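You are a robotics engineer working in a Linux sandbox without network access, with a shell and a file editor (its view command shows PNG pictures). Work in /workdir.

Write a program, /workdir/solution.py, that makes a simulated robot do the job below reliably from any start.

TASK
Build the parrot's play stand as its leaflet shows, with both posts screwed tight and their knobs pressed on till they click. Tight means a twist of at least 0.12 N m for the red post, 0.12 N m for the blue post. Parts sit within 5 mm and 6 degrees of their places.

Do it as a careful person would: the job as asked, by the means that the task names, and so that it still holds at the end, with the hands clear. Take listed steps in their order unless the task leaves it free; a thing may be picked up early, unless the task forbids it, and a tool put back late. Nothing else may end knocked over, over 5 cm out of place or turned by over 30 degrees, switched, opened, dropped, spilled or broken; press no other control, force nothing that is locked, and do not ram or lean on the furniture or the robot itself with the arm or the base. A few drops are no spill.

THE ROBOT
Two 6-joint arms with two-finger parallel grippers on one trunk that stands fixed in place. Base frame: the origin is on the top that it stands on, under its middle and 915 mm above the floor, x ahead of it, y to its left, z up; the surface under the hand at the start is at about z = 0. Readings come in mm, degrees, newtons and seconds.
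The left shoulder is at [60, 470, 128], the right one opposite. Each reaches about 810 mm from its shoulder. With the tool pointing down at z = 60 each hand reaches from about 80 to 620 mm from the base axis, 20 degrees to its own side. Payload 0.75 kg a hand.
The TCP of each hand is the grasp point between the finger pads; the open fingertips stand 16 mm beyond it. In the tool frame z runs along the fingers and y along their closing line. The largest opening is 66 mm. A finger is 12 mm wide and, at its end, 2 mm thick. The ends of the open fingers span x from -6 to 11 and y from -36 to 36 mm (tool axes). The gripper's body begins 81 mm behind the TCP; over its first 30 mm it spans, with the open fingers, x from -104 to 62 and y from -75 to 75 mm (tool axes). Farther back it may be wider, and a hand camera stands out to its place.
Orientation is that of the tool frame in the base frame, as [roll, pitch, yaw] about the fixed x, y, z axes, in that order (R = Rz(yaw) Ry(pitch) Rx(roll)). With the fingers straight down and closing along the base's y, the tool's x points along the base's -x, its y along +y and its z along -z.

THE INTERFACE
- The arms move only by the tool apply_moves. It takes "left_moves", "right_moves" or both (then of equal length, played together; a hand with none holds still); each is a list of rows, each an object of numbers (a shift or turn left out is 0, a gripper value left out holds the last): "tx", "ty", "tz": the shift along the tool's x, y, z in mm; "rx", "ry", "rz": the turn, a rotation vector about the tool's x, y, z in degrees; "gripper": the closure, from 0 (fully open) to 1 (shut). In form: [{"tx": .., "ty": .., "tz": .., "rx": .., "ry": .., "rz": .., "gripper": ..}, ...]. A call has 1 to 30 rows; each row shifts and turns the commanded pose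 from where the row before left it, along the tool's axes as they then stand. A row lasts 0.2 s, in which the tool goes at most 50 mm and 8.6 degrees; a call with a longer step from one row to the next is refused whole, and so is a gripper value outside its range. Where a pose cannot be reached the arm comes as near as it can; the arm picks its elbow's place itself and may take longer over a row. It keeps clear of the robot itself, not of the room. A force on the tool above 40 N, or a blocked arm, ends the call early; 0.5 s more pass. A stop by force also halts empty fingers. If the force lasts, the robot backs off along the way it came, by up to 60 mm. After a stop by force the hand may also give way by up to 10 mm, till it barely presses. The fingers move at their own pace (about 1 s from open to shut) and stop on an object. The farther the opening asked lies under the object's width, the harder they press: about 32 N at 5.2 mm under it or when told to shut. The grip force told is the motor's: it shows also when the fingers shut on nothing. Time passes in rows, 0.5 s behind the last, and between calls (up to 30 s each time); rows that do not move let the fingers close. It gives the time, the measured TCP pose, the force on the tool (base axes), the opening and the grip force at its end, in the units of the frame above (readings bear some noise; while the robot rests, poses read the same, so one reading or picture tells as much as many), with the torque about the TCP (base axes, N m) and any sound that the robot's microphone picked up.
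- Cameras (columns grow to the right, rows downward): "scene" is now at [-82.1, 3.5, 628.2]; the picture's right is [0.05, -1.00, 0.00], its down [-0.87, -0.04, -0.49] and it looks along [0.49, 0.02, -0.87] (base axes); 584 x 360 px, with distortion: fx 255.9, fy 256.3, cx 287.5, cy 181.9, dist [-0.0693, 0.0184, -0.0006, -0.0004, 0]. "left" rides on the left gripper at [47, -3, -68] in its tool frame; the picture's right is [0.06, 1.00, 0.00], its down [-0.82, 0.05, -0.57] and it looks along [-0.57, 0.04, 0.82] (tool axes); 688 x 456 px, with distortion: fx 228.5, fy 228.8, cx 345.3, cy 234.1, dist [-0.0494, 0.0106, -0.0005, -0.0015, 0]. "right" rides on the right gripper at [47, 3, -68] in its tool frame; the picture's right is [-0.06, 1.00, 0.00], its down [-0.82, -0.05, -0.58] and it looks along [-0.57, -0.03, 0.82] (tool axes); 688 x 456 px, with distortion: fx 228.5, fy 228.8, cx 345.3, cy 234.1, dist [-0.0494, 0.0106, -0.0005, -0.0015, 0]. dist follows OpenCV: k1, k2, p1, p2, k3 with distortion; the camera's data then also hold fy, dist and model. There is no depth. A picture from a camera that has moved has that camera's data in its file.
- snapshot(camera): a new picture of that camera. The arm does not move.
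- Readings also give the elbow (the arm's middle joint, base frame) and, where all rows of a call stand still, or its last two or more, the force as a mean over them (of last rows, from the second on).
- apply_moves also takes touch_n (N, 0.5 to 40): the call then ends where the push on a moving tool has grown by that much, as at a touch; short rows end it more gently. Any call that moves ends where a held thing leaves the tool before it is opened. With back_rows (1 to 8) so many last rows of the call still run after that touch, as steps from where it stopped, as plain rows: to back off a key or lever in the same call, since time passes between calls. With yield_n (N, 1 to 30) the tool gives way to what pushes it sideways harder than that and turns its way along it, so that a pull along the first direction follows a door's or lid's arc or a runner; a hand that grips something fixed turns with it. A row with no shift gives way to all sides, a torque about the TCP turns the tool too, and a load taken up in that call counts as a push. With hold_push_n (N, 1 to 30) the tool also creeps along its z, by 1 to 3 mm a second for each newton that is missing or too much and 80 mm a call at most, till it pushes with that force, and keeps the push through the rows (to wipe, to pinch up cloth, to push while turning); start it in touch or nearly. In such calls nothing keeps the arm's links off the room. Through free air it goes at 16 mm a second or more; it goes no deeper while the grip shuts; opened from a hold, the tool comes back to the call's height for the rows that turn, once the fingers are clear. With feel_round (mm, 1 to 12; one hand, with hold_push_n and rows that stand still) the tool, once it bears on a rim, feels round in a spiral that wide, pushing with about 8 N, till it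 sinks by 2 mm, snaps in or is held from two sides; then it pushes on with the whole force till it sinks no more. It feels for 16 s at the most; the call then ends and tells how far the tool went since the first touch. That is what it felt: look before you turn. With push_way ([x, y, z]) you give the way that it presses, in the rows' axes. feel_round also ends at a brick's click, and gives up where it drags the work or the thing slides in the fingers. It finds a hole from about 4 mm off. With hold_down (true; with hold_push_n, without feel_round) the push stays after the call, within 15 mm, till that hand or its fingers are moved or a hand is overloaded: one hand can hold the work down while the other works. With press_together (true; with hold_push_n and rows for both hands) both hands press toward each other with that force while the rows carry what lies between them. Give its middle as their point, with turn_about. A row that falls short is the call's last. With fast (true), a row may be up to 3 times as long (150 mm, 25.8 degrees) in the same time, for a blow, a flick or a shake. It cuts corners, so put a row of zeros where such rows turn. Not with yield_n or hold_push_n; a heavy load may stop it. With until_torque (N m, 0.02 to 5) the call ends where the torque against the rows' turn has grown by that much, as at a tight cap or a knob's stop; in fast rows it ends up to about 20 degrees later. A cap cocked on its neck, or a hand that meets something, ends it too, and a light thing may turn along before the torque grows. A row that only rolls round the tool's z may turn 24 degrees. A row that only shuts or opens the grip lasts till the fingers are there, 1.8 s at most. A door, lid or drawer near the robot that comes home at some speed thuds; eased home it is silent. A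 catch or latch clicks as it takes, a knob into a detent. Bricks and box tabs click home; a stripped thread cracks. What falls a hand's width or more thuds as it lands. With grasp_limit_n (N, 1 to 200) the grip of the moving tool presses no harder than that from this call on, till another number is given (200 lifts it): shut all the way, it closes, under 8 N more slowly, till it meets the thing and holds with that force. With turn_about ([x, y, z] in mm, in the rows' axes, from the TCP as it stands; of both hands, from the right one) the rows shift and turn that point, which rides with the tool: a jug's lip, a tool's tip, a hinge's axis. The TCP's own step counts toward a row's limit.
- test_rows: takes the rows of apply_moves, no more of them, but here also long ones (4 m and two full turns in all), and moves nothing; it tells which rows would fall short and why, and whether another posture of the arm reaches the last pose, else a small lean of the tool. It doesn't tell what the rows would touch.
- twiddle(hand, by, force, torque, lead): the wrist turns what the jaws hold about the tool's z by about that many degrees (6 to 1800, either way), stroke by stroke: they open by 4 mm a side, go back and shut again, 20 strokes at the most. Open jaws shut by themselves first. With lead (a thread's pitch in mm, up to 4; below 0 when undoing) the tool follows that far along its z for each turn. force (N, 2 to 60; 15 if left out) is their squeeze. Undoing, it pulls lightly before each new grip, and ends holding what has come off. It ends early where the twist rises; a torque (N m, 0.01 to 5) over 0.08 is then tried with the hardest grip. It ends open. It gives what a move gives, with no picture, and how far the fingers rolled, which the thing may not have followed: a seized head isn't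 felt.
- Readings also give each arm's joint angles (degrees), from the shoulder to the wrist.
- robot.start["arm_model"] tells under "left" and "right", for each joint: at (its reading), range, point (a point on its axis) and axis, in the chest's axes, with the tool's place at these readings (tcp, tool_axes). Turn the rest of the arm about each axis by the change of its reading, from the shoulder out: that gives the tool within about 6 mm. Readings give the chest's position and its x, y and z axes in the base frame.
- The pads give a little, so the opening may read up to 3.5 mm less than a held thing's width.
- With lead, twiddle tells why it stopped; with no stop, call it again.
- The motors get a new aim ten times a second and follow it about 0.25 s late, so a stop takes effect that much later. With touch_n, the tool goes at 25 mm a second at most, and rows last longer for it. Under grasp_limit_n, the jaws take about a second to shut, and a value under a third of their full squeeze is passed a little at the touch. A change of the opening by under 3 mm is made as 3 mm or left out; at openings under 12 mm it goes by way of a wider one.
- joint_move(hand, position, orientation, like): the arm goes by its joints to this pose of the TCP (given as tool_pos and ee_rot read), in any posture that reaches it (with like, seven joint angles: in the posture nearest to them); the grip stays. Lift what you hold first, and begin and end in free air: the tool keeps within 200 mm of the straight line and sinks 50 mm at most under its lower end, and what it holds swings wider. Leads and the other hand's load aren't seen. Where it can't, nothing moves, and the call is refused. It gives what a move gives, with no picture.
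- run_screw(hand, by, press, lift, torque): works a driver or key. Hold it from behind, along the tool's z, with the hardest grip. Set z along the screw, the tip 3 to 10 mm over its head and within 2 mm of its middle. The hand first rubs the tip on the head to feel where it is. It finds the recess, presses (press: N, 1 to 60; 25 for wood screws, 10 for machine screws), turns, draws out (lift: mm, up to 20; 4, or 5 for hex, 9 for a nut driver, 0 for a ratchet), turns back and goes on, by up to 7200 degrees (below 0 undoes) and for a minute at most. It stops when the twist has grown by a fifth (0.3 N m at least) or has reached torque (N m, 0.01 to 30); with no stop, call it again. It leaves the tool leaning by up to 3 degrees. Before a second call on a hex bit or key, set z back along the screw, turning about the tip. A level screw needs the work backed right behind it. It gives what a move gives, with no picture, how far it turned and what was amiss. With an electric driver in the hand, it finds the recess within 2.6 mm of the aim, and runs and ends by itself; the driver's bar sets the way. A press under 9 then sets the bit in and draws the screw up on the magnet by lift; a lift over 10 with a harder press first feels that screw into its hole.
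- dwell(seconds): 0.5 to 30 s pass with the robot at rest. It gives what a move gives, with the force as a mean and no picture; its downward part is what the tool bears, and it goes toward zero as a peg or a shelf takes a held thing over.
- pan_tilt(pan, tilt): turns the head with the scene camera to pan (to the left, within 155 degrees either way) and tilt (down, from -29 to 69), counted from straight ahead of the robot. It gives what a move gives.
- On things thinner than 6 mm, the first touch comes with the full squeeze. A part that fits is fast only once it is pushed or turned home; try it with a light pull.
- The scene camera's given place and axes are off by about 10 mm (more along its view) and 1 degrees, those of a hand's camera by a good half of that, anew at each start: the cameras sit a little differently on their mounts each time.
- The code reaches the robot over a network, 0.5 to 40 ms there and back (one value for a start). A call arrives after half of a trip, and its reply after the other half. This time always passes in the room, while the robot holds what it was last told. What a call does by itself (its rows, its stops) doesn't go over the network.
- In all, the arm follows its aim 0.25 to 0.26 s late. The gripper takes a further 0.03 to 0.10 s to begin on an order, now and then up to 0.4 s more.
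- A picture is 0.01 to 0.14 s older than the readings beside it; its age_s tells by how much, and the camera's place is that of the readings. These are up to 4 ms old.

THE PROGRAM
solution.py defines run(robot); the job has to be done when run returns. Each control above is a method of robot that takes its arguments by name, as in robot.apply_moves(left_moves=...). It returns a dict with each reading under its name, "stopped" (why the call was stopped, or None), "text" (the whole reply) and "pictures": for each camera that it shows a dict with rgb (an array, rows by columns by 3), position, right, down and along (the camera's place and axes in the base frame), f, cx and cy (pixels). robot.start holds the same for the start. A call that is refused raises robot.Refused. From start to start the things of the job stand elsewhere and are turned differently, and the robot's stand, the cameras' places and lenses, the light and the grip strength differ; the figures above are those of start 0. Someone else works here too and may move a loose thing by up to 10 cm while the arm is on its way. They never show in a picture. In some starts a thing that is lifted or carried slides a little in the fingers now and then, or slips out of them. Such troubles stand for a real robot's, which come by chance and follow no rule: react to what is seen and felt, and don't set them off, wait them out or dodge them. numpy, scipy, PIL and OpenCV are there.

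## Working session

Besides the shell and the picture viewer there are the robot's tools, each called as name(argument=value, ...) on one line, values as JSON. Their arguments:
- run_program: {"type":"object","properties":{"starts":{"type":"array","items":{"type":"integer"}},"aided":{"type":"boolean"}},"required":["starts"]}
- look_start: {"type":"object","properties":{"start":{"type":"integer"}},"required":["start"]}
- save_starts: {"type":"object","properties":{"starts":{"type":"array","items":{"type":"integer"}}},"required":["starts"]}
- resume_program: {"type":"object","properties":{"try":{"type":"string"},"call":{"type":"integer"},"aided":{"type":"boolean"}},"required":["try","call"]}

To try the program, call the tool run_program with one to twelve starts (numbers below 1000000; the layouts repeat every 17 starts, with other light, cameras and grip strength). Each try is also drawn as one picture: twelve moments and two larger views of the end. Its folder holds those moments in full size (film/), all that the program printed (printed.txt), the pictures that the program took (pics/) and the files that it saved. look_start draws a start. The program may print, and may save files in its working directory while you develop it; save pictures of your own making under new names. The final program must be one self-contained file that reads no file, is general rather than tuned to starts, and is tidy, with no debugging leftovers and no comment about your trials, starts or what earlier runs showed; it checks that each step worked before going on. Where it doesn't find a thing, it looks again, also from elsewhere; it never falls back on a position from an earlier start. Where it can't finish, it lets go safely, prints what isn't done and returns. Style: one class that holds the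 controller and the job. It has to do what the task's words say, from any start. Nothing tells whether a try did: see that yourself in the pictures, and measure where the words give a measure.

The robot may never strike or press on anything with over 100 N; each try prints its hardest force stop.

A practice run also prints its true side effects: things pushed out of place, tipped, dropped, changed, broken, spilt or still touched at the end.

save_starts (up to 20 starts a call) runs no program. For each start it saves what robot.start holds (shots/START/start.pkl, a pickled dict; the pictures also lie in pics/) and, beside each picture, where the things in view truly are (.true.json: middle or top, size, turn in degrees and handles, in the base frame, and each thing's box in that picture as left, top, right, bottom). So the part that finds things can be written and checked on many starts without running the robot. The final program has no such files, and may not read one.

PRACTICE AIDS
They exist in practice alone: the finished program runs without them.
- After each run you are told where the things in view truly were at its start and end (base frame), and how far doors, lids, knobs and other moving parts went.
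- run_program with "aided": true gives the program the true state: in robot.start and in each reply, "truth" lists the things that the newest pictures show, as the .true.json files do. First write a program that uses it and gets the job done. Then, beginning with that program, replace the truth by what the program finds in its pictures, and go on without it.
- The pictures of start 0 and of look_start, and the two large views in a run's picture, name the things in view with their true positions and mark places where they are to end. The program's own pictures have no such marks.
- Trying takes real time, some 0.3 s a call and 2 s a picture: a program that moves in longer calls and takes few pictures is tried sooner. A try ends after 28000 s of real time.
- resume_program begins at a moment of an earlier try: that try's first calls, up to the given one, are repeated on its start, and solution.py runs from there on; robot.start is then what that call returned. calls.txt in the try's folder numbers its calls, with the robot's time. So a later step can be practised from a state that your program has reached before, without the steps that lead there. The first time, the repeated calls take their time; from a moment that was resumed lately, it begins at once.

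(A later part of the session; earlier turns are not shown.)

```bash
cd /workdir && cat src/f_belief.py
```

```text
# ---------------------------------------------------------------- the controller and the job

PLAY = np.array([1.0, 1.0, 1.0, 0.22, 0.22, 0.22])  # how far a tool may lie from where its arm's model puts it
MISFIT = np.array([0.12, 0.12, 0.12, 0.0012, 0.0012, 0.0012, 0.35])  # of a shape in one picture: mm, radians, pixels
WRIST, SHOULDER_JOINT = np.array([0, 0, 0, 1, 1, 1.0]), np.eye(6)[1]
WORK_AREA = np.array([[-60.0, -630.0], [500.0, 630.0]])
SURVEY_SPOTS = {'left': [(250, 60), (240, 250)], 'right': [(260, -200), (340, -390)]}
TALLEST_PART = 215.0
SURROUNDINGS = [shape(solids=[solid]) for solid in (
    box(475, 600, -200, 200, 0, 100), box(505, 600, -640, 460, 0, 150), box(600, 660, -640, 460, 0, 330),
    box(410, 620, -800, -640, 0, 340), drum(50, 0, 70), box(-150, 18, -32, 32, 0, 120), box(-150, 0, -25, 25, 0, 220),
    box(-150, -25, -25, 25, 0, 560), box(-150, -10, -60, 60, 560, 700))]


def area_around(spot, reach=170.0):
    return np.clip(spot + np.array([[-reach], [reach]]), *WORK_AREA)


class Trouble(Exception):
    """A step did not go as it should."""


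class PlayStandBuilder:
    """Keeps a belief about the arms, cameras and parts, corrects it from pictures, and builds the stand.

    The belief is a tree of nodes, each with its pose in its parent's frame, and one covariance over all of them.
    """

    def __init__(self, robot):
        self.robot = robot
        self.reading = robot.start
        self.covariance = np.zeros((0, 0))
        self.nodes = []
        self.fixed = self.new_unknowns(np.zeros(6))
        self.arms = {hand: self.new_arm(hand) for hand in HANDS}
        self.cameras = {hand: arm.camera for hand, arm in self.arms.items()}
        self.cameras['scene'] = self.new_node(None, camera_pose(robot.start['pictures']['scene']), (9, 9, 11, 1, 1, 1))
        self.things = {name: self.new_thing(name, form) for name, form in kit().items()}
        self.base = self.things['base']
        self.surveying, self.watching, self.clicked = True, False, False

    # ------------------------------------------------------------ belief

    def new_unknowns(self, spreads):
        count = len(self.covariance)
        self.covariance = np.pad(self.covariance, (0, len(spreads)))
        self.covariance[count:, count:] = np.diag(np.square(spreads))
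        return np.arange(count, count + len(spreads))

    def new_node(self, parent, place, spreads, arm=None, **more):
        self.nodes.append(Record(parent=parent, place=place, at=self.new_unknowns(spreads), arm=arm, **more))
        return self.nodes[-1]

    def new_thing(self, name, form):
        """A thing is found while its place is known; it is fast once it is screwed tight or has clicked."""
        kind = next((word for word in name.split() if word in STYLES), 'base')
        return self.new_node(None, np.eye(4), np.zeros(6), name=name, form=form, kind=kind, style=STYLES.get(kind),
                             ends=STYLES[kind].ends if kind in STYLES else None, seat=seats().get(name),
                             found=False, fast=kind not in ('post', 'knob'), share=0.0, shown=0.0)

    def new_arm(self, hand):
        """An arm's unknowns: its stand, each joint's offset and sag, the play that is left, and the camera's mount."""
        q = joints_of(self.reading, hand)
        told = links(hand, q)[0]
        arm = Record(hand=hand, q=q, aim=told, aim_known=False, calibrated=False, held=None, grasped=0.0, closure=0.0, opening=OPEN, errors=np.zeros(12),
                     bias=np.zeros(6), trail=TRAIL.copy(), trail_covariance=TRAIL_SPREAD[:, None] ** 2 * np.eye(3),
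                     at=self.new_unknowns([1.2, 1.2, 1.2, 2.2, 2.2, 2.5, 0, 0.12, 0.2, 0.5, 0.5, 0]),
                     mount=inverse(told) @ camera_pose(self.robot.start['pictures'][hand]))
        stand = self.new_node(None, pose(SHOULDERS[hand]), (2, 2, 2, 0.3, 0.3, 0))
        arm.tool = self.new_node(stand, np.eye(4), PLAY, arm, ends=np.outer(BOTH, 15 * Y))
        arm.camera = self.new_node(arm.tool, arm.mount, (6, 6, 6, 0.5, 0.5, 0.5))
        return arm

    def locate(self, node):
        """The pose of a node, and how each unknown would shift and turn it (as a twist about the origin)."""
        outer, slopes = self.locate(node.parent) if node.parent else (np.eye(4), np.zeros((6, len(self.covariance))))
        if node.arm:
            arm, load = node.arm, burdens(node.arm.hand, node.arm.q)
            outer = outer @ pose(-SHOULDERS[arm.hand])
            tool, points, axes = links(arm.hand, arm.q + arm.errors[:6] + arm.errors[6:] * load)
            joints = twists(apply(outer, points), axes @ outer[:3, :3].T)
            slopes[:, arm.at] = np.c_[joints, joints * load]
            outer = outer @ tool
        place = outer @ node.place
        slopes[:3, node.at[:3]] = outer[:3, :3]
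        slopes[:, node.at[3:]] = twists(place[:3, 3], outer[:3, :3].T)
        return place, slopes

    def where(self, node):
        return self.locate(node)[0]

    def known(self):
        return [thing for thing in self.things.values() if thing.found and (thing.parent is not self.base or self.base.found)]

    def put(self, thing, place, spreads, parent=None):
        """Starts the belief about a thing afresh; place and spreads are in the frame of its new parent."""
        thing.parent, thing.place = parent, place
        self.covariance[thing.at] = self.covariance[:, thing.at] = 0
        self.loosen(thing, spreads)

    def loosen(self, node, spreads):
        self.covariance[node.at, node.at] += np.square(spreads)

    def allow_slip(self, arm, amount):
        """Allows for the held thing having slid between the pads by about so much, or swung about them."""
        thing = arm.held
        ways = block_diag(np.eye(3), np.eye(3))
        ways[:3, 3:] = twists(6 * Z - thing.place[:3, 3], np.eye(3))[:3]
        ways *= amount * np.array([1, 0.3, 1, 0.5, 2, 0.5])
        self.covariance[np.ix_(thing.at, thing.at)] += ways @ ways.T

    def correct(self, change):
        for node in self.nodes:
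            node.place = nudged(node.place, change[node.at])
        for arm in self.arms.values():
            arm.errors = arm.errors + change[arm.at]

    def follow(self, arm, q):
        """Takes in new joint angles; the farther the tool went, the less is known of its play."""
        step = gap(links(arm.hand, arm.q)[0], links(arm.hand, q)[0])
        arm.q = q
        kept = np.exp(-(length(step[:3]) + 3 * length(step[3:])) / 250)
        arm.tool.place = nudged(np.eye(4), kept * gap(np.eye(4), arm.tool.place))
        self.covariance[arm.tool.at] *= kept
        self.covariance[:, arm.tool.at] *= kept
        self.loosen(arm.tool, PLAY * np.sqrt((1.08 if step.any() else 1.02) - kept ** 2))

    def note(self, reading):
        """Takes in a reply of the robot, and tells what went amiss in that call, if anything."""
        self.reading = reading
        self.clicked |= 'snap' in reading['text']
        for hand, arm in self.arms.items():
            self.follow(arm, joints_of(reading, hand))
            arm.opening = max(reading[hand + '_opening'], 0.0)
        for arm in self.arms.values():
            if arm.held and arm.opening < 3:
                thing, arm.held = arm.held, None
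                self.put(thing, self.where(thing), np.zeros(6))
                thing.found = False
                self.guess_aim(arm)
                raise Trouble(f'the {thing.name} has slipped out of the fingers')
            if arm.held and abs(arm.opening - arm.grasped) > 2:
                self.allow_slip(arm, 3)
                arm.grasped = arm.opening
        return reading['stopped'] or ('a pose is out of reach' if 'out of reach' in reading['text'] else None)

    # ------------------------------------------------------------ seeing

    def study(self, camera, picture, things, spheres):
        """Corrects the belief so that the things lie on their edges in the picture.

        Each thing is left with how many of its edge points showed and the share of them that matched.
        """
        change, trusted, count = np.zeros(len(self.covariance)), np.ones(len(things)), len(things)
        for rounds in range(12):
            picture.pose, eye_slopes = self.locate(camera)
            places, slopes = zip(*[self.locate(thing) for thing in things])
            marks = visible_marks(picture, [(thing.form, place) for thing, place in zip(things, places)], spheres)
            owned = (marks.owners == np.arange(count)[:, None]).astype(float)
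            if not len(marks.points):
                shown = share = np.zeros(count)
                break
            middles = np.array([apply(place, thing.form.middle) for thing, place in zip(things, places)])
            moves = np.array(slopes) - eye_slopes
            moves[:, :3] += np.cross(moves[:, 3:], middles[:, :, None], axis=1)
            linked = moves.reshape(6 * count, -1) @ self.covariance
            expected = linked @ moves.reshape(6 * count, -1).T
            grain = np.maximum(0.4 * length(marks.slopes), 1.0)
            rates = np.c_[marks.slopes, cross(marks.points - middles[marks.owners], marks.slopes), grain]
            own = expected.reshape(count, 6, count, 6)[np.arange(count), :, np.arange(count)]
            scatter = np.sqrt(np.abs(np.einsum('ni,nij,nj->n', rates[:, :6], own[marks.owners], rates[:, :6])))
            extra = np.minimum(3 * scatter, 45) * 0.6 ** rounds
            reaches = 2 * grain + extra
            offsets, found = find_edges(picture, marks, reaches)
            last = rounds > 0 and np.percentile(extra / grain, 95) < 1.2 or rounds == 11
            misses, so_far = -offsets, (moves @ change).ravel()
            for narrowing in (2, 3, 4, 5, 5):
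                widths = np.maximum(reaches / narrowing, 0.6 * grain)
                weights = (found * marks.weights * trusted[marks.owners] / np.maximum(widths, 0.9 * grain) ** 2
                           / (1 + (misses / widths) ** 2) ** 1.5)
                firm = ((owned * weights) @ (rates[:, :, None] * rates[:, None]).reshape(-1, 49)).reshape(-1, 7, 7)
                pull = ((owned * weights * offsets) @ rates)[..., None]
                eased = np.linalg.solve(np.eye(7) + firm * MISFIT ** 2, np.concatenate([firm, pull], 2))
                firm = block_diag(*eased[:, :6, :6])
                gain = np.linalg.inv(np.eye(6 * count) + firm @ expected)
                total = linked.T @ gain @ (firm @ so_far + eased[:, :6, 7].ravel())
                misses = ((moves @ (total - change))[marks.owners] * rates[:, :6]).sum(1) - offsets
                shown = owned @ marks.weights
                share = owned @ (marks.weights * found * (np.abs(misses) < 1.1 * grain)) / np.maximum(shown, 1)
                if last and narrowing == 4:
                    trusted = (share > 0.3) & (shown > 4)
            self.correct(total - change)
            change = total
            if last:
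                self.covariance -= linked.T @ gain @ firm @ linked
                self.covariance = (self.covariance + self.covariance.T) / 2
                break
        picture.pose = self.where(camera)
        for k, thing in enumerate(things):
            thing.shown, thing.share = shown[k], share[k]

    def calibrate(self, arm, picture):
        """Finds how a hand's camera sits on its mount, from the dark fingers in its picture; tells whether they matched."""
        fingers = Record(parent=arm.tool, place=np.eye(4), at=self.fixed, arm=None, form=finger_shape(OPEN))
        picture.pose = arm.mount
        marks = visible_marks(picture, [(fingers.form, fingers.place)], NO_SPHERES)
        shifts = lattice(*[np.arange(-16.5, 17, 1.5)] * 3)
        pixels = pixels_of(picture, marks.points - shifts[:, None])
        contrast = sample(picture.light, pixels + 4 * marks.normals) - sample(picture.light, pixels - 4 * marks.normals)
        best = shifts[np.minimum(contrast, 1).mean(1).argmax()]
        self.put(arm.camera, shifted(arm.mount, best), (1.5, 1.5, 1.5, 0.5, 0.5, 0.5), arm.tool)
        self.study(arm.camera, picture, [fingers], NO_SPHERES)
        self.report('mount', arm.hand, best, gap(arm.mount, arm.camera.place), fingers.share)
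        return fingers.share > 0.8

    def take_picture(self, name, data=None):
        """A picture with its camera's believed pose; that of a hand has its own fingers blanked out."""
        picture = develop(data or self.robot.snapshot(camera=name)['pictures'][name])
        if name in HANDS:
            arm = self.arms[name]
            if self.surveying and not arm.calibrated:
                arm.calibrated = self.calibrate(arm, picture)
            blank_fingers(picture, arm.camera.place, arm.opening)
        picture.pose = self.where(self.cameras[name])
        return picture

    def other_arms(self, name):
        return np.vstack([self.arm_spheres(arm) for hand, arm in self.arms.items() if hand != name])

    def look(self, name, picture=None):
        """Takes a picture and corrects the belief from it, with more doubt where it does not match at first."""
        picture = picture or self.take_picture(name)
        things, spheres, before, best = self.known(), self.other_arms(name), self.memory(), None
        for doubt in (0, 1, 3, 7):
            self.recall(before)
            for arm in self.arms.values():
                self.loosen(arm.tool, min(doubt, 3) * PLAY * (arm.hand == name))
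                if arm.held:
                    self.allow_slip(arm, doubt)
            self.loosen(self.base, doubt * np.array([1.5, 1.5, 0, 0, 0, 0.5]))
            self.study(self.cameras[name], picture, things, spheres)
            matches = [(thing.share, thing.shown) for thing in things]
            score = sum(share * np.sqrt(shown) for share, shown in matches) / max(sum(np.sqrt(shown) for _, shown in matches), 1)
            main = min([thing.share for thing in things if thing.shown > 20 and (thing is self.base or self.holder(thing))], default=1)
            if best is None or score + main > best[0] + 0.06:
                best = (score + main, self.memory(), matches)
            if score > 0.6 and main > 0.6 or doubt == 3 and main > 0.45:
                break
        self.recall(best[1])
        for thing, (share, shown) in zip(things, best[2]):
            thing.share, thing.shown = share, shown
        picture.pose = self.where(self.cameras[name])
        return picture

    def holder(self, thing):
        return next((arm for arm in self.arms.values() if arm.held is thing), None)

    def pin(self, name, picture, thing, found):
        """Corrects the belief so that the thing shows about where a search of the picture has found it."""
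        points = thing.form.middle + 0.6 * thing.form.radius * turnable(thing.form, found) * spokes(4) @ found[:3, :3]
        place, slopes = self.locate(thing)
        slopes = slopes - self.locate(self.cameras[name])[1]
        misses = (pixels_of(picture, apply(found, points)) - pixels_of(picture, apply(place, points))).ravel()
        rates = np.vstack([(pixels_of(picture, point + np.eye(3)) - pixels_of(picture, point)).T
                           @ (slopes[:3] + np.cross(slopes[3:], point, axis=0)) for point in apply(place, points)])
        noise = (4 if thing is self.base else 2.5) ** 2 * np.eye(len(misses))
        gain = self.covariance @ rates.T @ np.linalg.inv(rates @ self.covariance @ rates.T + noise)
        self.covariance -= gain @ rates @ self.covariance
        self.correct(gain @ misses)
        picture.pose = self.where(self.cameras[name])

    def memory(self):
        return ([(node.parent, node.place) for node in self.nodes], [arm.errors for arm in self.arms.values()],
                self.covariance.copy())

    def recall(self, memory):
        for node, (parent, place) in zip(self.nodes, memory[0]):
            node.parent, node.place = parent, place
        for arm, errors in zip(self.arms.values(), memory[1]):
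            arm.errors = errors
        self.covariance = memory[2].copy()

    def find(self, name, picture, thing, area=WORK_AREA, anyhow=False, afresh=True):
        """Searches a picture for a thing within the area, and tells whether it was there.

        With anyhow it may also have fallen, or lie on the base.  Unless afresh, the thing is taken to be where it was
        and the camera to be off.
        """
        camera, before, best = self.cameras[name], self.memory(), Record(merit=0.0)
        others = [other for other in self.known() if other is not thing and other.parent is not thing]
        spheres = np.vstack([self.other_arms(name), *[moved_spheres(self.where(other), other.form.beads)
                                                       for other in others if other is not self.base]])
        floors, slack = ([0], 0.1) if thing is self.base else ([TRAY_FLOOR / 2, BASE_TOP], 4) if anyhow else ([TRAY_FLOOR], 0.5)

        def possible(place, floor):
            beads = moved_spheres(place, thing.form.beads)
            return self.room(beads, others).min() > -4 and (floor < BASE_TOP or self.room(beads - [0, 0, 9, 0], others).min() < 0)

        places = [(score, place) for floor in floors for lie in thing.form.lies[:None if anyhow else 1]
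                  for score, place in likely_places(picture, thing.form, lie, floor, *area)[:40]
                  if score > 0.5 and (not afresh or possible(place, floor))]
        for score, place in sorted(places, key=lambda found: -found[0])[:8]:
            if afresh:
                self.put(thing, place, (100, 100, slack, slack, slack, 30 * turnable(thing.form, place)))
            self.pin(name, picture, thing, place)
            self.study(camera, picture, [thing], spheres)
            self.report('  cand', thing.name, name, round(float(score), 2), place[:3, 3], round(thing.share, 2), round(thing.shown))
            if thing.share > 0.55 and thing.shown > 10 and score * thing.share > max(best.merit, 0.4):
                best = Record(merit=score * thing.share, belief=self.memory(), match=(thing.share, thing.shown))
            self.recall(before)
            picture.pose = self.where(camera)
            if best.merit > 0.7:
                break
        if best.merit:
            self.recall(best.belief)
            picture.pose = self.where(camera)
            thing.found, (thing.share, thing.shown) = True, best.match
        return best.merit > 0

    def has_moved(self, name, picture, thing):
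        """Tells whether a loose thing matches a picture better nearby than where it was; if so it is believed there."""
        before, match, middle = self.memory(), (thing.share, thing.shown), apply(self.where(thing), thing.form.middle)
        if (self.find(name, picture, thing, area_around(middle[:2], 125), anyhow=True) and thing.share > match[0] + 0.2
                and length((apply(self.where(thing), thing.form.middle) - middle)[:2]) > 5):
            self.report('MOVED', thing.name, match, thing.share, middle, self.where(thing)[:3, 3])
            return True
        self.recall(before)
        picture.pose = self.where(self.cameras[name])
        thing.share, thing.shown = match
        return False

    def report(self, *words):
        print(*words)
```

```bash
cd /workdir && cat src/g_motion.py src/h_survey.py
```

```text
    # ------------------------------------------------------------ room
    # Joint angles in plans are the true ones; as_told() turns them into readings.

    def posture(self, arm):
        return arm.q + arm.errors[:6] + arm.errors[6:] * burdens(arm.hand, arm.q)

    def as_told(self, arm, q):
        return q - arm.errors[:6] - arm.errors[6:] * burdens(arm.hand, q - arm.errors[:6])

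    def footing(self, arm):
        return arm.tool.parent.place @ pose(-SHOULDERS[arm.hand])

    def joints_to(self, arm, tools, near=np.zeros(6)):
        return joints_for(arm.hand, inverse(self.footing(arm)) @ tools @ inverse(arm.tool.place), near)

    def arm_spheres(self, arm, q=None, opening=None):
        spheres = arm_spheres(arm.hand, self.posture(arm) if q is None else q, arm.opening if opening is None else opening)
        spheres[..., :3] = apply(self.footing(arm), spheres[..., :3])
        return spheres

    def room(self, spheres, things):
        """The distance of each sphere from the things and the surroundings, as far as it matters."""
        least = np.minimum(spheres[..., 2] - spheres[..., 3], 35.0)
        for form, place in [(thing.form, self.where(thing)) for thing in things] + [(form, np.eye(4)) for form in SURROUNDINGS]:
            points = apply(inverse(place), spheres[..., :3])
            near = (np.abs(points - form.middle) < form.half + spheres[..., 3:] + 35).all(-1)
            if near.any():
                distances = np.min([distance_to(solid, points[near]) for solid in form.solids], 0)
                least[near] = np.minimum(least[near], distances - spheres[near][:, 3])
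        return least

    def clearances(self, arm, q, opening=None, alone=False):
        """How far each sphere of the arm keeps from everything else at these postures.

        Unless alone, what it holds counts as part of it, and the other arm as an obstacle.
        """
        spheres = self.arm_spheres(arm, q, opening)
        floors = np.zeros(spheres.shape[-2])
        floors[FINGERS:] = TRAY_RIM
        floors[:-LIMBS] += TALLEST_PART * self.surveying
        if arm.held and not alone:
            tools = self.footing(arm) @ links(arm.hand, q)[0]
            spheres = np.concatenate([spheres, moved_spheres(tools @ arm.held.place, arm.held.form.beads)], -2)
            floors = np.r_[floors, np.full(len(arm.held.form.beads), TRAY_FLOOR)]
        least = np.minimum(self.room(spheres, [thing for thing in self.known() if thing is not arm.held]),
                           spheres[..., 2] - spheres[..., 3] - floors)
        return least if alone else np.minimum(least, sphere_gaps(spheres, self.other_arms(arm.hand)) - 12)

    def rate(self, arm, tools, opening):
        """Costs and joint angles for a stack of ways, each a list of tool poses; the cost is infinite where one fails."""
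        q = self.joints_to(arm, tools)
        spare = leeway(q - arm.errors[:6]).min(-1)
        fine = (spare > 0) & (np.abs(q[..., 4]).min(-1) > 10) & (np.abs(np.diff(q, axis=-2, prepend=q[..., :1, :])).max((-1, -2)) < 45)
        costs = np.full(fine.shape, np.inf)
        if fine.any():
            clear = np.concatenate([self.clearances(arm, some, opening, alone=True).min(-2)
                                    for some in np.array_split(q[fine], fine.sum() // 100 + 1)])
            groups = np.stack([group.min(-1) for group in np.split(clear, [TIPS, FINGERS], -1)], -1)
            costs[fine] = np.where((groups > [-1.5, 0, 2]).all(-1), 0, np.inf) + (
                3 * (np.maximum(1 - groups / [4, 9, 28], 0) ** 2).sum(-1) + np.maximum(12 - spare[fine], 0) / 8
                + np.maximum(np.abs(q[fine][:, 0, 3]) - 20, 0) / 60 + np.abs(q[fine][:, 0, 5]) / 400
                + np.maximum(30 - np.abs(q[fine][:, 0, 4]), 0) / 20 + np.maximum(58 - q[fine][..., 2].min(-1), 0) / 10)
        return costs, q

    def plan(self, arm, goal, margin=30.0):
        """A chain of postures that leads the arm to the goal with room to spare, or None."""
        start = self.posture(arm)
        ends = np.array([start, goal])
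        at_ends = self.clearances(arm, ends).min(-1)

        def free(a, b):
            q = joint_way(a, b, int(np.abs((b - a) * LEVERS).sum() / 25) + 2)
            away = np.abs((q[:, None] - ends) * LEVERS).sum(-1)
            return (self.clearances(arm, q).min(-1) >= np.minimum((at_ends - 0.5 + 0.1 * away).min(1), margin)).all()

        if free(start, goal):
            return [start, goal]
        chance = np.random.default_rng(0)
        for boldness in (0.3, 0.6, 1.2):
            vias = []
            for end, other in (ends, ends[::-1]):
                tool = links(arm.hand, end)[0]
                raised = joints_for(arm.hand, np.array([shifted(tool, (Z - back * tool[:3, 2]) * rise / (1 + back))
                                                        for back in (0, 3) for rise in (30, 70, 120, 180)]), end)
                drawn = end + chance.normal(size=(24, 6)) * [15, 15, 25, 15, 40, 40] * boldness + [0, -35 * boldness, 0, 0, 0, 0]
                drawn += (other - end) * chance.uniform(0, 0.4, (24, 1))
                vias.append([end] + [via for via in np.vstack([raised, drawn])
                                     if leeway(via - arm.errors[:6]) > 0 and abs(via[4]) > 20 and free(end, via)])
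            chains = sorted(([start, a, b, goal] for a in vias[0] for b in vias[1]),
                            key=lambda chain: length(np.diff(chain, axis=0) * LEVERS).sum())
            for chain in chains[:40] + chains[40::6]:
                if free(chain[1], chain[2]):
                    return chain
        return None

    # ------------------------------------------------------------ moving

    def rows_to(self, arm, aims):
        """The rows that take the commanded pose through the aims."""
        rows = []
        for aim in aims:
            step = gap(arm.aim, aim)
            for part in between(arm.aim, aim, int(max(length(step[:3]) / 49, length(step[3:]) / 8.5)) + 1):
                step = gap(np.eye(4), inverse(arm.aim) @ part)
                rows.append(dict(zip(('tx', 'ty', 'tz', 'rx', 'ry', 'rz'), step.tolist()), gripper=arm.closure))
                arm.aim = part
        return rows

    def command(self, arm, aims, **options):
        """Moves the commanded pose through the aims, and tells what went amiss, if anything."""
        for first in range(0, len(aims), 24):
            rows = self.rows_to(arm, aims[first:first + 24])
            for some in (rows[:30], rows[30:]):
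                amiss = some and self.note(self.robot.apply_moves(**{arm.hand + '_moves': some}, **options))
                if amiss:
                    self.guess_aim(arm)
                    if arm.held:
                        self.allow_slip(arm, 3)
                        self.note(self.robot.dwell(seconds=1.0))
                    return amiss
        return None

    def guess_aim(self, arm):
        """After a stop, or a skill of the robot's own, the commanded pose is only roughly known."""
        arm.aim, arm.aim_known = links(arm.hand, self.ahead(arm, arm.q)[0])[0], False

    def reset_aim(self, arm):
        """Tells the arm outright to stay where it is, so that rows count from a known pose again."""
        self.guess_aim(arm)
        try:
            self.note(self.robot.joint_move(hand=arm.hand, position=arm.aim[:3, 3].tolist(),
                                            orientation=Rotation.from_matrix(arm.aim[:3, :3]).as_euler('xyz', degrees=True).tolist(),
                                            like=list(self.reading[arm.hand + '_joint angles'])))
            arm.aim_known = True
        except self.robot.Refused as refusal:
            self.report('refused', refusal)

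    def ahead(self, arm, told, lead=np.zeros(6)):
        """The command that brings the joints to these angles, and the terms of which their trail is made up.

        lead is 1 or -1 for a joint that is moving, and 0 for one that is to stay.
        """
        load = burdens(arm.hand, told)
        terms = np.c_[load, lead, lead * np.abs(load)]
        return told + (arm.trail * terms).sum(1) + arm.bias, terms

    def track(self, arm, postures, free=True, **options):
        """Leads the arm through the postures; in free air, it learns from where it ends how its joints trail."""
        aims, before, lead = [], arm.q, np.zeros(6)
        for q in postures:
            told = self.as_told(arm, q)
            lead = np.clip(lead + (told - before) / 0.12, -1, 1)
            aim, terms = self.ahead(arm, told, lead)
            aims.append(aim)
            before = told
        stopped = self.command(arm, links(arm.hand, np.array(aims))[0], **options)
        arm.aim_known &= not free or abs(told[4]) < 15 or np.abs((told - arm.q) * LEVERS).max() < 25
        if free and arm.aim_known and abs(told[4]) > 15:
            linked = (arm.trail_covariance @ terms[..., None])[..., 0]
            gains = linked / ((linked * terms).sum(1) + (0.18 + 0.6 * (1 - np.abs(lead))) ** 2)[:, None]
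            short = np.clip(told - arm.q, -0.6, 0.6) + arm.bias
            arm.trail += gains * short[:, None]
            arm.bias = 0.55 * short
            arm.trail_covariance += (0.03 * TRAIL_SPREAD[:, None]) ** 2 * np.eye(3) - gains[:, :, None] * linked[:, None]
        return stopped

    def travel(self, arm, goal):
        """Takes the arm to a posture by a clear way."""
        if not arm.aim_known:
            self.reset_aim(arm)
        chain = self.plan(arm, goal) or self.plan(arm, goal, 12.0)
        if not chain:
            raise Trouble(f'the {arm.hand} arm finds no clear way')
        dense = np.vstack([joint_way(a, b, 30) for a, b in zip(chain, chain[1:])])
        tools = links(arm.hand, dense)[0]
        steps = np.max([length(np.diff(tools[:, :3, 3], axis=0)) / 42, length(turn_of(inverse(tools[:-1]) @ tools[1:])) / 7.5,
                        np.abs(np.diff(dense, axis=0)).max(1) / 8], 0)
        clock = np.r_[0, np.cumsum(steps + 1e-9)]
        count = int(clock[-1]) + 1
        times = np.interp(np.arange(1, count + 4), [0, 1, count + 0.01, count + 2], [0, min(0.5, clock[-1] / 3), max(clock[-1] - 0.7, clock[-1] * 2 / 3), clock[-1]])
        self.expect_free(self.track(arm, np.array([np.interp(times, clock, joint) for joint in dense.T]).T))

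    def expect_free(self, stopped):
        if stopped:
            raise Trouble(stopped)

    def glide(self, arm, tool, pace=15.0, **options):
        """Moves the tool along a straight line, by pace a row."""
        here = self.where(arm.tool)
        step = gap(here, tool)
        count = int(max(length(step[:3]), 4 * length(step[3:])) / pace) + 1
        q = self.joints_to(arm, between(here, tool, count), self.posture(arm))
        if leeway(q - arm.errors[:6]).min() < min(leeway(arm.q), -2) - 0.5:
            raise Trouble(f'the {arm.hand} arm cannot reach')
        return self.track(arm, np.vstack([q, q[-1]]), **options)

    def creep(self, arm, change, **options):
        """Turns some joints a little; the others are told to stay where their friction holds them best."""
        self.expect_free(self.track(arm, self.posture(arm) + np.outer((0.5, 1, 1), change), **options))

    def wiggle(self, arm, change, ways):
        """Turns the commanded joints by change, and swings them to and fro along three ways."""
        times = np.linspace(0, 1, 17)[1:, None]
        swings = np.sqrt(np.abs(np.sin(np.pi * times))) * np.sin(2 * np.pi * (times * [2.5, 2.5, 1.6] + [0, 0.25, 0]))
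        aims = joints_for(arm.hand, arm.aim, arm.q) + np.minimum(4 * times, 1) * change + swings @ ways
        self.expect_free(self.command(arm, links(arm.hand, aims)[0]))

    def grip(self, arm, opening, **options):
        arm.closure = float(np.clip(1 - opening / OPEN, 0, 1))
        self.command(arm, [arm.aim], **options)

    def park(self, arm):
        rest = np.array([8 * np.sign(SHOULDERS[arm.hand][1]), -32, 100, 0, 92, 0])
        if np.abs(self.posture(arm) - rest).max() > 5:
            self.travel(arm, rest)

    def take_post(self, arm, tools, costs, others):
        """Takes a hand to the cheapest of the poses that it can get to clear of other spheres; tells whether there was one."""
        if arm.closure:
            self.grip(arm, OPEN)
        more, q = self.rate(arm, tools[:, None], OPEN)
        costs = np.where(more < np.inf, costs + more + np.abs(q[:, 0, 5]) / 200, np.inf)
        roomy = (q[k, 0] for k in np.argsort(costs)[:120] if costs[k] < np.inf and self.clearances(arm, q[k]).min() > 16
                 and sphere_gaps(self.arm_spheres(arm, q[k]), others).min() > 35)
        for posture in islice(roomy, 6):
            if self.plan(arm, posture):
                self.travel(arm, posture)
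                return True
        return False

    def view(self, arm, spot, distance=370.0):
        """Takes a picture of a spot on the table with a hand's camera from above, if the arm can."""
        eye, point = arm.camera.place[:3, 3], np.r_[spot, 0.0]
        tools = (pose(point) @ ANY_YAW[:, None] @ about(1, np.array([0, -15, -30.0])) @ DOWN
                 @ pose(-eye - distance * unit([-0.27, 0, 1]))).reshape(-1, 4, 4)
        if self.take_post(arm, tools, angle_between(apply(tools, eye[None])[:, 0] - point, Z) / 15, self.other_arms(arm.hand)):
            return self.take_picture(arm.hand)
        return None

    def watch(self, arm, points, way):
        """Posts a hand's camera where it best adds to what the other hand sees of the points, out of that one's way."""
        def sharpness(cameras, spheres):
            sights = apply(inverse(cameras), points)
            seen = (np.abs(sights[..., :2]) < sights[..., 2:] * [1.2, 0.85]).all(-1) & np.array(
                [~behind_spheres(spheres, camera[:3, 3], points) for camera in cameras])
            ways = unit(points - cameras[:, None, :3, 3])[..., :2]
            return (np.eye(2) - 0.95 * ways[..., None] * ways[..., None, :]) * (seen / length(sights) ** 2)[..., None, None]

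        worker, eye = self.other(arm), arm.camera.place[:3, 3]
        spheres = np.vstack([moved_spheres(self.where(thing), thing.form.beads) for thing in self.known() if thing is not self.base])
        spheres = spheres[sphere_gaps(spheres, np.c_[points, np.zeros(len(points))]) > 25]
        tools = (pose(points.mean(0)) @ ANY_YAW[:, None, None] @ about(1, np.array([-38, -25, -10.0]))[:, None] @ DOWN
                 @ pose(-eye - np.outer((130, 170, 230, 320), unit([-0.57, 0, 1])))).reshape(-1, 4, 4)
        both = (sharpness(self.where(worker.camera)[None], spheres) + np.eye(2) / 900 ** 2
                + sharpness(tools @ arm.camera.place, np.vstack([spheres, self.arm_spheres(worker)])))
        swept = self.arm_spheres(worker, self.joints_to(worker, way, self.posture(worker))).reshape(-1, 4)
        return self.take_post(arm, tools, np.linalg.eigvalsh(both).min((1, 2)) ** -0.5 / 25, swept[~np.isnan(swept[:, 0])])

    # ------------------------------------------------------------ finding the parts

    def survey(self):
        """Finds every part, and learns how each arm and camera lies to its readings."""
        for arm in self.arms.values():
            self.take_picture(arm.hand, self.robot.start['pictures'][arm.hand])
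            self.park(arm)
        picture = self.take_picture('scene')
        self.find('scene', picture, self.base)
        for name, thing in self.things.items():
            if name.split()[0] in HUES:
                self.find('scene', picture, thing)
        for hand, spots in SURVEY_SPOTS.items():
            for spot in spots:
                picture = self.view(self.arms[hand], spot)
                if picture and spot is spots[0]:
                    self.find(hand, picture, self.base, afresh=not self.base.found)
                if picture:
                    self.look(hand, picture)
                    for thing in self.things.values():
                        if not thing.found and thing is not self.base:
                            self.find(hand, picture, thing, area_around(spot))
            self.park(self.arms[hand])
        for thing in self.things.values():
            if not thing.found:
                self.search(thing, WORK_AREA.mean(0))
        self.surveying = False

    def look_at(self, spot, distance=370.0):
        """Looks down on a spot with each free hand that can, the nearer one first; yields the hand and its picture."""
        for hand in sorted(HANDS, key=lambda hand: length(SHOULDERS[hand][:2] - spot)):
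            if not self.arms[hand].held:
                self.park(self.other(self.arms[hand]))
                picture = self.view(self.arms[hand], spot, distance)
                if picture:
                    yield hand, self.look(hand, picture)

    def is_there(self, thing):
        """Tells whether a close look shows a thing where it is believed to be."""
        self.loosen(thing, (1.5, 1.5, 0, 0, 0, turnable(thing.form, thing.place)))
        for hand, picture in self.look_at(apply(self.where(thing), thing.form.middle)[:2], 230 + thing.form.radius):
            if thing.share > 0.55 and thing.shown > 10:
                return True
        return False

    def search(self, thing, around):
        """Looks for a thing, standing or fallen: around a spot, from the head, and then ever farther from the spot."""
        def views():
            for hand, picture in self.look_at(around):
                yield hand, picture, area_around(around)
            for arm in self.arms.values():
                self.park(arm)
            yield 'scene', self.look('scene'), WORK_AREA
            grid = lattice((100, 350), np.arange(-500, 501, 200), [0])[:, :2]
            for spot in grid[np.argsort(length(grid - around))]:
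                for hand, picture in islice(self.look_at(spot), 1):
                    yield hand, picture, area_around(spot)

        thing.found = False
        for name, picture, area in views():
            thing.found = self.find(name, picture, thing, area, anyhow=True) and self.is_there(thing)
            if thing.found:
                return
        raise Trouble(f'the {thing.name} is nowhere to be seen')
```

```bash
cd /workdir && cat src/i_handling.py
```

```text
    # ------------------------------------------------------------ steering by sight

    def other(self, arm):
        return self.arms[HANDS[arm.hand == 'left']]

    def tool_for(self, arm, node, place):
        return place if node is arm.tool else place @ inverse(node.place)

    def look_both(self, arm):
        """Looks with a hand's camera, and with the other one if it is watching; each thing keeps its better match."""
        self.look(arm.hand)
        if self.watching:
            matches = [(thing.share, thing.shown) for thing in self.known()]
            self.look(self.other(arm).hand)
            for thing, match in zip(self.known(), matches):
                thing.share, thing.shown = max(match, (thing.share, thing.shown), key=lambda match: match[0] * min(match[1], 15))

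    def after_contact(self, arm):
        self.loosen(self.base, (0.5, 0.5, 0, 0, 0, 0.2))
        self.allow_slip(arm, 0.7)
        self.look_both(arm)

    def offsets(self, arm, node, goal, landing=False):
        """How a node, the tool or what it holds, lies to a goal.

        errors holds the sideways misses of its two ends, its tilt and its height, and rates how each joint changes
        them.  With landing, the misses and the tilt are those that it would have if the shoulder alone lowered it there.
        """
        place, slopes = self.locate(node)
        joints, misses = slopes[:, arm.at[:6]], apply(place, node.ends) - apply(goal, node.ends)
        shifts = np.array([joints[:3] + cross(joints[3:].T, end).T for end in apply(place, node.ends)])
        both = np.c_[np.r_[misses[:, :2].ravel(), gap(goal, place)[3:5], misses[:, 2].mean()],
                     np.vstack([*shifts[:, :2], joints[3:5], shifts[:, 2].mean(0)])]
        if landing:
            both[:6] -= np.outer(both[:6, 2], both[6] / both[6, 2])
        return Record(errors=both[:, 0], rates=both[:, 1:], aside=sideways(both[:, 0]), tilt=length(both[4:6, 0]),
                      height=both[6, 0], lowest=misses[:, 2].min(), highest=misses[:, 2].max())

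    def approach(self, arm, node, goal, now, height, leave):
        """Takes a step toward a pose so high over the goal: by the wrist if that will do, else by the whole arm."""
        errors = now.errors - height * np.eye(7)[6]
        if now.aside > 45 or now.tilt > 30:
            raise Trouble(f'the {arm.hand} hand is far from where it should be')
        change = trim(errors, now.rates, WRIST)
        if abs((errors + now.rates @ change)[6]) > leave:
            change = trim(errors, now.rates, WRIST + SHOULDER_JOINT)
        rest = errors + now.rates @ change
        if now.aside < 6 and abs(errors[6]) < 12 and sideways(rest) < 0.4 and length(rest[4:6]) < 1.4:
            self.creep(arm, change)
        else:
            self.expect_free(self.glide(arm, self.tool_for(arm, node, shifted(goal, height * Z)), 6.0))

    def steer(self, arm, node, goal, within, tries=3, looked=False, target=None):
        """Brings a node to the pose that goal() gives, with a look before each step; a target has to stay in its place."""
        for attempt in range(tries + 4):
            if attempt or not looked:
                self.look(arm.hand)
            if target and target.share < 0.3 and target.shown > 15:
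                raise Trouble(f'the {target.name} is not where it was')
            now, leave = self.offsets(arm, node, goal()), max(within, 1.8)
            self.report('  miss', now.errors, now.aside)
            spare = 2.5 * (attempt >= tries)
            if now.aside < within + spare and max(abs(now.height), now.tilt) < leave + spare:
                return
            self.approach(arm, node, goal(), now, 0, leave - 0.5)
        raise Trouble(f'the {arm.hand} hand does not get where it should')

    def reach(self, arm, tool):
        q = self.joints_to(arm, tool)
        if leeway(q - arm.errors[:6]) < -2.5:
            raise Trouble(f'the {arm.hand} arm cannot reach')
        self.travel(arm, q)

    def back_off(self, arm, distance):
        self.expect_free(self.glide(arm, self.where(arm.tool) @ pose(-distance * Z)))

    def lift(self, arm, height):
        self.expect_free(self.glide(arm, shifted(self.where(arm.tool), height * Z), 10.0, free=False))

    # ------------------------------------------------------------ taking and leaving

    def descents(self, thing, tools, rise):
        """The ways of the tool that lower a part from so high to where the tool has these poses, and back off from it."""
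        led = shifted(tools[..., None, :, :], np.linspace(rise, 0, int(rise / 45) + 2)[:, None] * Z)
        return np.concatenate([led, led[..., -1:, :, :] @ pose(-thing.style.back * Z)], -3)

    def rate_descents(self, arm, thing, tools, rise):
        return self.rate(arm, self.descents(thing, tools, rise), thing.style.width + 15)[0]

    def choose(self, thing, start, end, rise):
        """The best way to take a part at start, given that it is to be lowered to end from so high."""
        best, style = Record(cost=np.inf), thing.style
        holds = style.turns @ style.holds[:, None]
        taken = start @ holds
        for arm in self.arms.values():
            costs, _ = self.rate(arm, np.stack([taken @ pose(-style.back * Z), taken, shifted(taken, 30 * Z)], 2), style.opening)
            usable = np.flatnonzero(costs.min(1) < np.inf)
            for kind, onward in zip(usable, self.rate_descents(arm, thing, end @ holds[usable], rise)):
                cost = style.costs[kind] + costs[kind].min() + onward.min()
                if cost < best.cost:
                    best = Record(cost=cost, arm=arm, hold=style.holds[kind], turn=style.turns[costs[kind].argmin()])
        return best

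    def take(self, thing, way):
        """Picks a part up."""
        arm, style = way.arm, thing.style
        self.park(self.other(arm))
        arm.closure = 1 - style.opening / OPEN

        def hold(back=0.0):
            return self.where(thing) @ way.turn @ way.hold @ pose(-back * Z)

        self.reach(arm, hold(style.back))
        self.loosen(thing, (1.5, 1.5, 0, 0, 0, turnable(thing.form, thing.place)))
        picture = self.look(arm.hand)
        self.report('at hand', thing.share, thing.shown)
        if thing.share < 0.65 and self.has_moved(arm.hand, picture, thing) or thing.share < 0.4:
            raise Trouble(f'the {thing.name} is not where it was')
        self.steer(arm, arm.tool, lambda: hold(style.back), 2.5, 2, looked=True, target=thing)
        self.expect_free(self.glide(arm, hold(), 8.0))
        self.steer(arm, arm.tool, hold, 1.5, 2, target=thing)
        self.grip(arm, 0, grasp_limit_n=200)
        self.report('gripped', thing.name, arm.opening, self.reading[arm.hand + '_finger_force'])
        if not -6 < arm.opening - style.width < 3:
            raise Trouble(f'the fingers have missed the {thing.name}')
        self.put(thing, inverse(self.where(arm.tool)) @ self.where(thing) @ way.turn, np.full(6, 1.5), arm.tool)
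        arm.held, arm.grasped = thing, arm.opening
        self.lift(arm, 30)
        self.look(arm.hand)
        self.report('in hand', gap(inverse(way.hold), thing.place))

    def carry(self, arm, ends, rise):
        """Takes the held part to so high over the best of these poses, and tells which that is."""
        thing = arm.held
        for attempt in range(3):
            held = thing.place
            tools = ends @ inverse(held)
            costs = self.rate_descents(arm, thing, tools, rise)
            if costs.min() == np.inf:
                raise Trouble(f'the {thing.name} cannot be put there as it is held')
            self.reach(arm, shifted(tools[costs.argmin()], rise * Z))
            self.allow_slip(arm, 1)
            self.look(arm.hand)
            self.report('slid', gap(held, thing.place), thing.share, thing.shown)
            if length(gap(held, thing.place).reshape(2, 3)).max() < 7:
                break
        return costs.argmin()

    def let_go(self, arm, parent=None):
        """Opens the fingers round the held part, and backs off from it."""
        thing, arm.held = arm.held, None
        place = self.where(thing) if parent is None else inverse(self.where(parent)) @ self.where(thing)
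        self.put(thing, place, np.full(6, 1.5), parent)
        self.grip(arm, thing.style.width + 15)
        self.back_off(arm, thing.style.back)
        self.look_both(arm)

    def free_spots(self, thing):
        """Lists of poses at which a part could rest: on the base, and then on the bare table between the arms."""
        lies = thing.form.lies[0][None] if thing.kind != 'post' else about(2, np.arange(0, 360, 45.0)) @ thing.form.lies[1]
        others = [other for other in self.known() if other is not thing and other is not self.base]
        spots = (self.where(self.base) @ pose(lattice([0], (-70, -30), [BASE_TOP]))[:, None] @ lies).reshape(-1, 4, 4)
        yield [spot for spot in spots if self.room(moved_spheres(spot, thing.form.beads), others).min() > 15 and thing.kind != 'post']
        for arm in self.arms.values():
            self.park(arm)
        picture = self.look('scene')
        xs, ys = np.arange(20.0, 520, 4), np.arange(-260.0, 260, 4)
        pixels = pixels_of(picture, lattice(xs, ys, [0])).reshape(len(xs), len(ys), 2)
        light, strength = [cv2.medianBlur(sample(image, pixels), 5) for image in (picture.light, picture.strength)]
        bare = (light > np.percentile(light, 85) - 0.17) & (strength < 0.11) & in_view(picture, pixels)
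        room = 4 * cv2.distanceTransform(np.pad(bare, 1).astype(np.uint8), cv2.DIST_L2, 5)[1:-1, 1:-1]
        spots = (pose(lattice(xs[::4], ys[::4], [0]))[:, None] @ lies).reshape(-1, 4, 4)
        beads = moved_spheres(spots, thing.form.beads)
        spots = spots[(sample(room, (beads[..., 1::-1] - [ys[0], xs[0]]) / 4) > beads[..., 3] + 8).all(1)]
        yield spots[np.argsort(np.max([length(spots[:, :3, 3] - shoulder) for shoulder in SHOULDERS.values()], 0))][:40]

    def hand_over(self, thing, worth):
        """Sets a part down at a spot from where it can be taken to its seat, if both ways cost less than it is worth."""
        best = (worth, None, None)
        for spots in self.free_spots(thing):
            for spot in spots:
                onward = self.choose(thing, spot, self.seat_of(thing), thing.style.rise)
                way = self.choose(thing, self.where(thing), spot, 25) if onward.cost < best[0] else onward
                if way.cost + onward.cost < best[0]:
                    best = (way.cost + onward.cost, way, spot)
            if best[1]:
                break
        _, way, spot = best
        if way:
            self.report('hand over', best[0], spot[:3, 3], way.arm.hand)
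            self.take(thing, way)
            self.set_down(way.arm, spot[None])

    def set_down(self, arm, spots):
        """Leaves the held part at the best of these spots."""
        thing = arm.held
        ends = (np.asarray(spots)[:, None] @ thing.style.turns).reshape(-1, 4, 4)
        spot = ends[self.carry(arm, ends, 25)]
        self.steer(arm, thing, lambda: shifted(spot, 15 * Z), 4.0, 1)
        spot = pose(np.r_[self.where(thing)[:2, 3], spot[2, 3]], spot[:3, :3])
        self.expect_free(self.glide(arm, self.tool_for(arm, thing, shifted(spot, -2 * Z)), 4.0, free=False))
        self.let_go(arm)
        self.put(thing, spot, (3, 3, 0.7, 0.3, 0.3, 3 * turnable(thing.form, spot)))
        self.look(arm.hand)

    def put_aside(self, arm):
        """Leaves the held part at any free spot."""
        for spots in self.free_spots(arm.held):
            try:
                if len(spots):
                    return self.set_down(arm, spots)
            except Trouble:
                if not arm.held:
                    raise
        raise Trouble(f'there is no room to put the {arm.held.name} down')

    # ------------------------------------------------------------ fitting

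    def seat_of(self, thing):
        return self.where(self.base) @ thing.seat

    def is_seated(self, thing):
        """Whether a part is believed to rest at its seat, fast or not."""
        if not thing.found or self.holder(thing):
            return False
        place = inverse(self.seat_of(thing)) @ self.where(thing)
        ends = apply(place, thing.ends)
        misses = min(ends - thing.ends, ends[::-1] - thing.ends, key=lambda misses: length(misses).max())
        upright = thing.kind == 'rung' or angle_between(place[:3, 2], Z) < 6
        return upright and length(misses[:, :2]).max() < 5 and -4 < misses[:, 2].min() and misses[:, 2].max() < thing.style.rest + 4

    def hover(self, arm, goal, within):
        """Brings the held part just over goal(), to where it is about to land on it."""
        for attempt in range(8):
            now = self.offsets(arm, arm.held, goal(), landing=True)
            self.report('  aim', now.errors, now.aside)
            if now.aside < within + 0.9 and now.tilt < 1.6 and 0.7 < now.lowest and now.height < 11 or attempt == 7:
                return now
            self.approach(arm, arm.held, goal(), now, 4.5 + now.height - now.lowest, 2.5)
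            self.look_both(arm)

    def work_in(self, arm, goal, depth, rubs=RUBS):
        """Rubs the held part about on what it bears on till it has sunk so far under goal(); tells whether it did.

        Each rub aims so far short along the part's x, and swings it so far along its x, along its y and about its z.
        """
        for rub in (*rubs, None):
            self.after_contact(arm)
            aim = goal(rub[0] if rub else 0)
            now = self.offsets(arm, arm.held, aim)
            self.report('rim', now.errors, now.highest)
            if now.highest < -depth or not rub or now.aside > 6 or now.tilt > 5:
                return now.highest < -depth
            across = unit(np.cross(Z, np.diff(apply(aim, arm.held.ends), axis=0)[0]))[:2]
            swings = np.array([np.tile(aim[:2, 0], 2), np.tile(aim[:2, 1], 2), np.r_[across, -across]]) * np.c_[list(rub[1:])]
            steps = [trim(np.r_[errors, 0, 0, 0], now.rates, WRIST, level=True) for errors in (now.errors[:4], *swings)]
            self.wiggle(arm, steps[0] - (0.9 + max(now.lowest, 0)) / now.rates[6, 1] * SHOULDER_JOINT, np.array(steps[1:]))

    def pass_rim(self, arm, seat, rim, within):
        """Lowers the held part past a rim; seat(height) gives its pose that high over its seat."""
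        def goal(short):
            return shifted(seat(rim), aside) @ pose(-short * np.sign(cant) * X) @ about(1, cant)

        thing, style = arm.held, arm.held.style
        cants = style.cant * np.array(BOTH)
        cant = cants[self.rate(arm, (seat(rim) @ about(1, cants) @ inverse(thing.place))[:, None], arm.opening)[0].argmin()]
        drift = np.zeros(3)
        for attempt in range(7):
            aside = 0.35 * np.sqrt(attempt) * turn(137 * attempt * Z) @ X - drift
            now = self.hover(arm, lambda: goal(style.rubs[0][0]), within)
            change = trim(np.r_[now.errors[:6], 0], now.rates, WRIST)
            self.creep(arm, change - (now.highest + now.rates[6] @ change + 3.5) / now.rates[6, 1] * SHOULDER_JOINT, free=False)
            if self.work_in(arm, goal, 2.2, style.rubs):
                return
            now = self.offsets(arm, thing, seat(rim))
            drift[:2] = np.clip(0.5 * drift[:2] + 0.25 * (now.errors[:2] + now.errors[2:4]), -1.2, 1.2)
            self.lift(arm, 6 - min(now.lowest, 0))
            self.after_contact(arm)
            if self.rate_descents(arm, thing, self.tool_for(arm, thing, seat(0))[None], rim)[0] == np.inf:
                raise Trouble(f'the {thing.name} has turned too far in the fingers')
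        raise Trouble(f'the {thing.name} does not go in')

    def fetch(self, thing):
        """Takes a part so that it can be brought to its seat, by way of the other hand if need be."""
        for attempt in range(2):
            way = self.choose(thing, self.where(thing), self.seat_of(thing), thing.style.rise)
            if way.cost < (np.inf if attempt else 8):
                self.report('way', thing.name, way.cost, way.arm.hand, way.hold[:3, 3])
                return self.take(thing, way)
            if not attempt:
                self.hand_over(thing, way.cost - 2)
        raise Trouble(f'no hand can take the {thing.name} to its place')

    def bring(self, arm):
        """Takes the held part to its seat and leaves it there."""
        thing, style = arm.held, arm.held.style
        spin = style.turns[self.carry(arm, self.seat_of(thing) @ style.turns, style.rise)]

        def seat(height):
            return shifted(self.seat_of(thing) @ spin, height * Z)

        self.checkpoint('hover')
        way = self.descents(thing, self.tool_for(arm, thing, seat(0)), style.rise)
        self.watching = style.within[-1] < 1 and self.watch(self.other(arm), apply(seat(style.rims[-1] + 3), style.ends), way)
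        self.look_both(arm)
        if self.base.share < 0.3 and self.base.shown > 40:
            self.base.found = False
            raise Trouble('the base is not where it was')
        for rim, within in zip(style.rims, style.within):
            self.pass_rim(arm, seat, rim, within)
        for height in np.linspace(rim - 5, style.rest - 2.5, int(rim / 45) + 2)[1:]:
            self.expect_free(self.glide(arm, self.tool_for(arm, thing, seat(height)), 5.0, free=False))
            if height > style.rest:
                self.after_contact(arm)
        if not self.work_in(arm, lambda short: seat(style.rest + 3), 0):
            raise Trouble(f'the {thing.name} does not go all the way down')
        self.let_go(arm, self.base)
        self.watching = False
        self.report('left at', gap(seat(0), self.where(thing)), thing.share, thing.shown)
        if not self.is_seated(thing) or thing.share < 0.35 and thing.shown > 15:
            raise Trouble(f'the {thing.name} has not stayed in its place')
```

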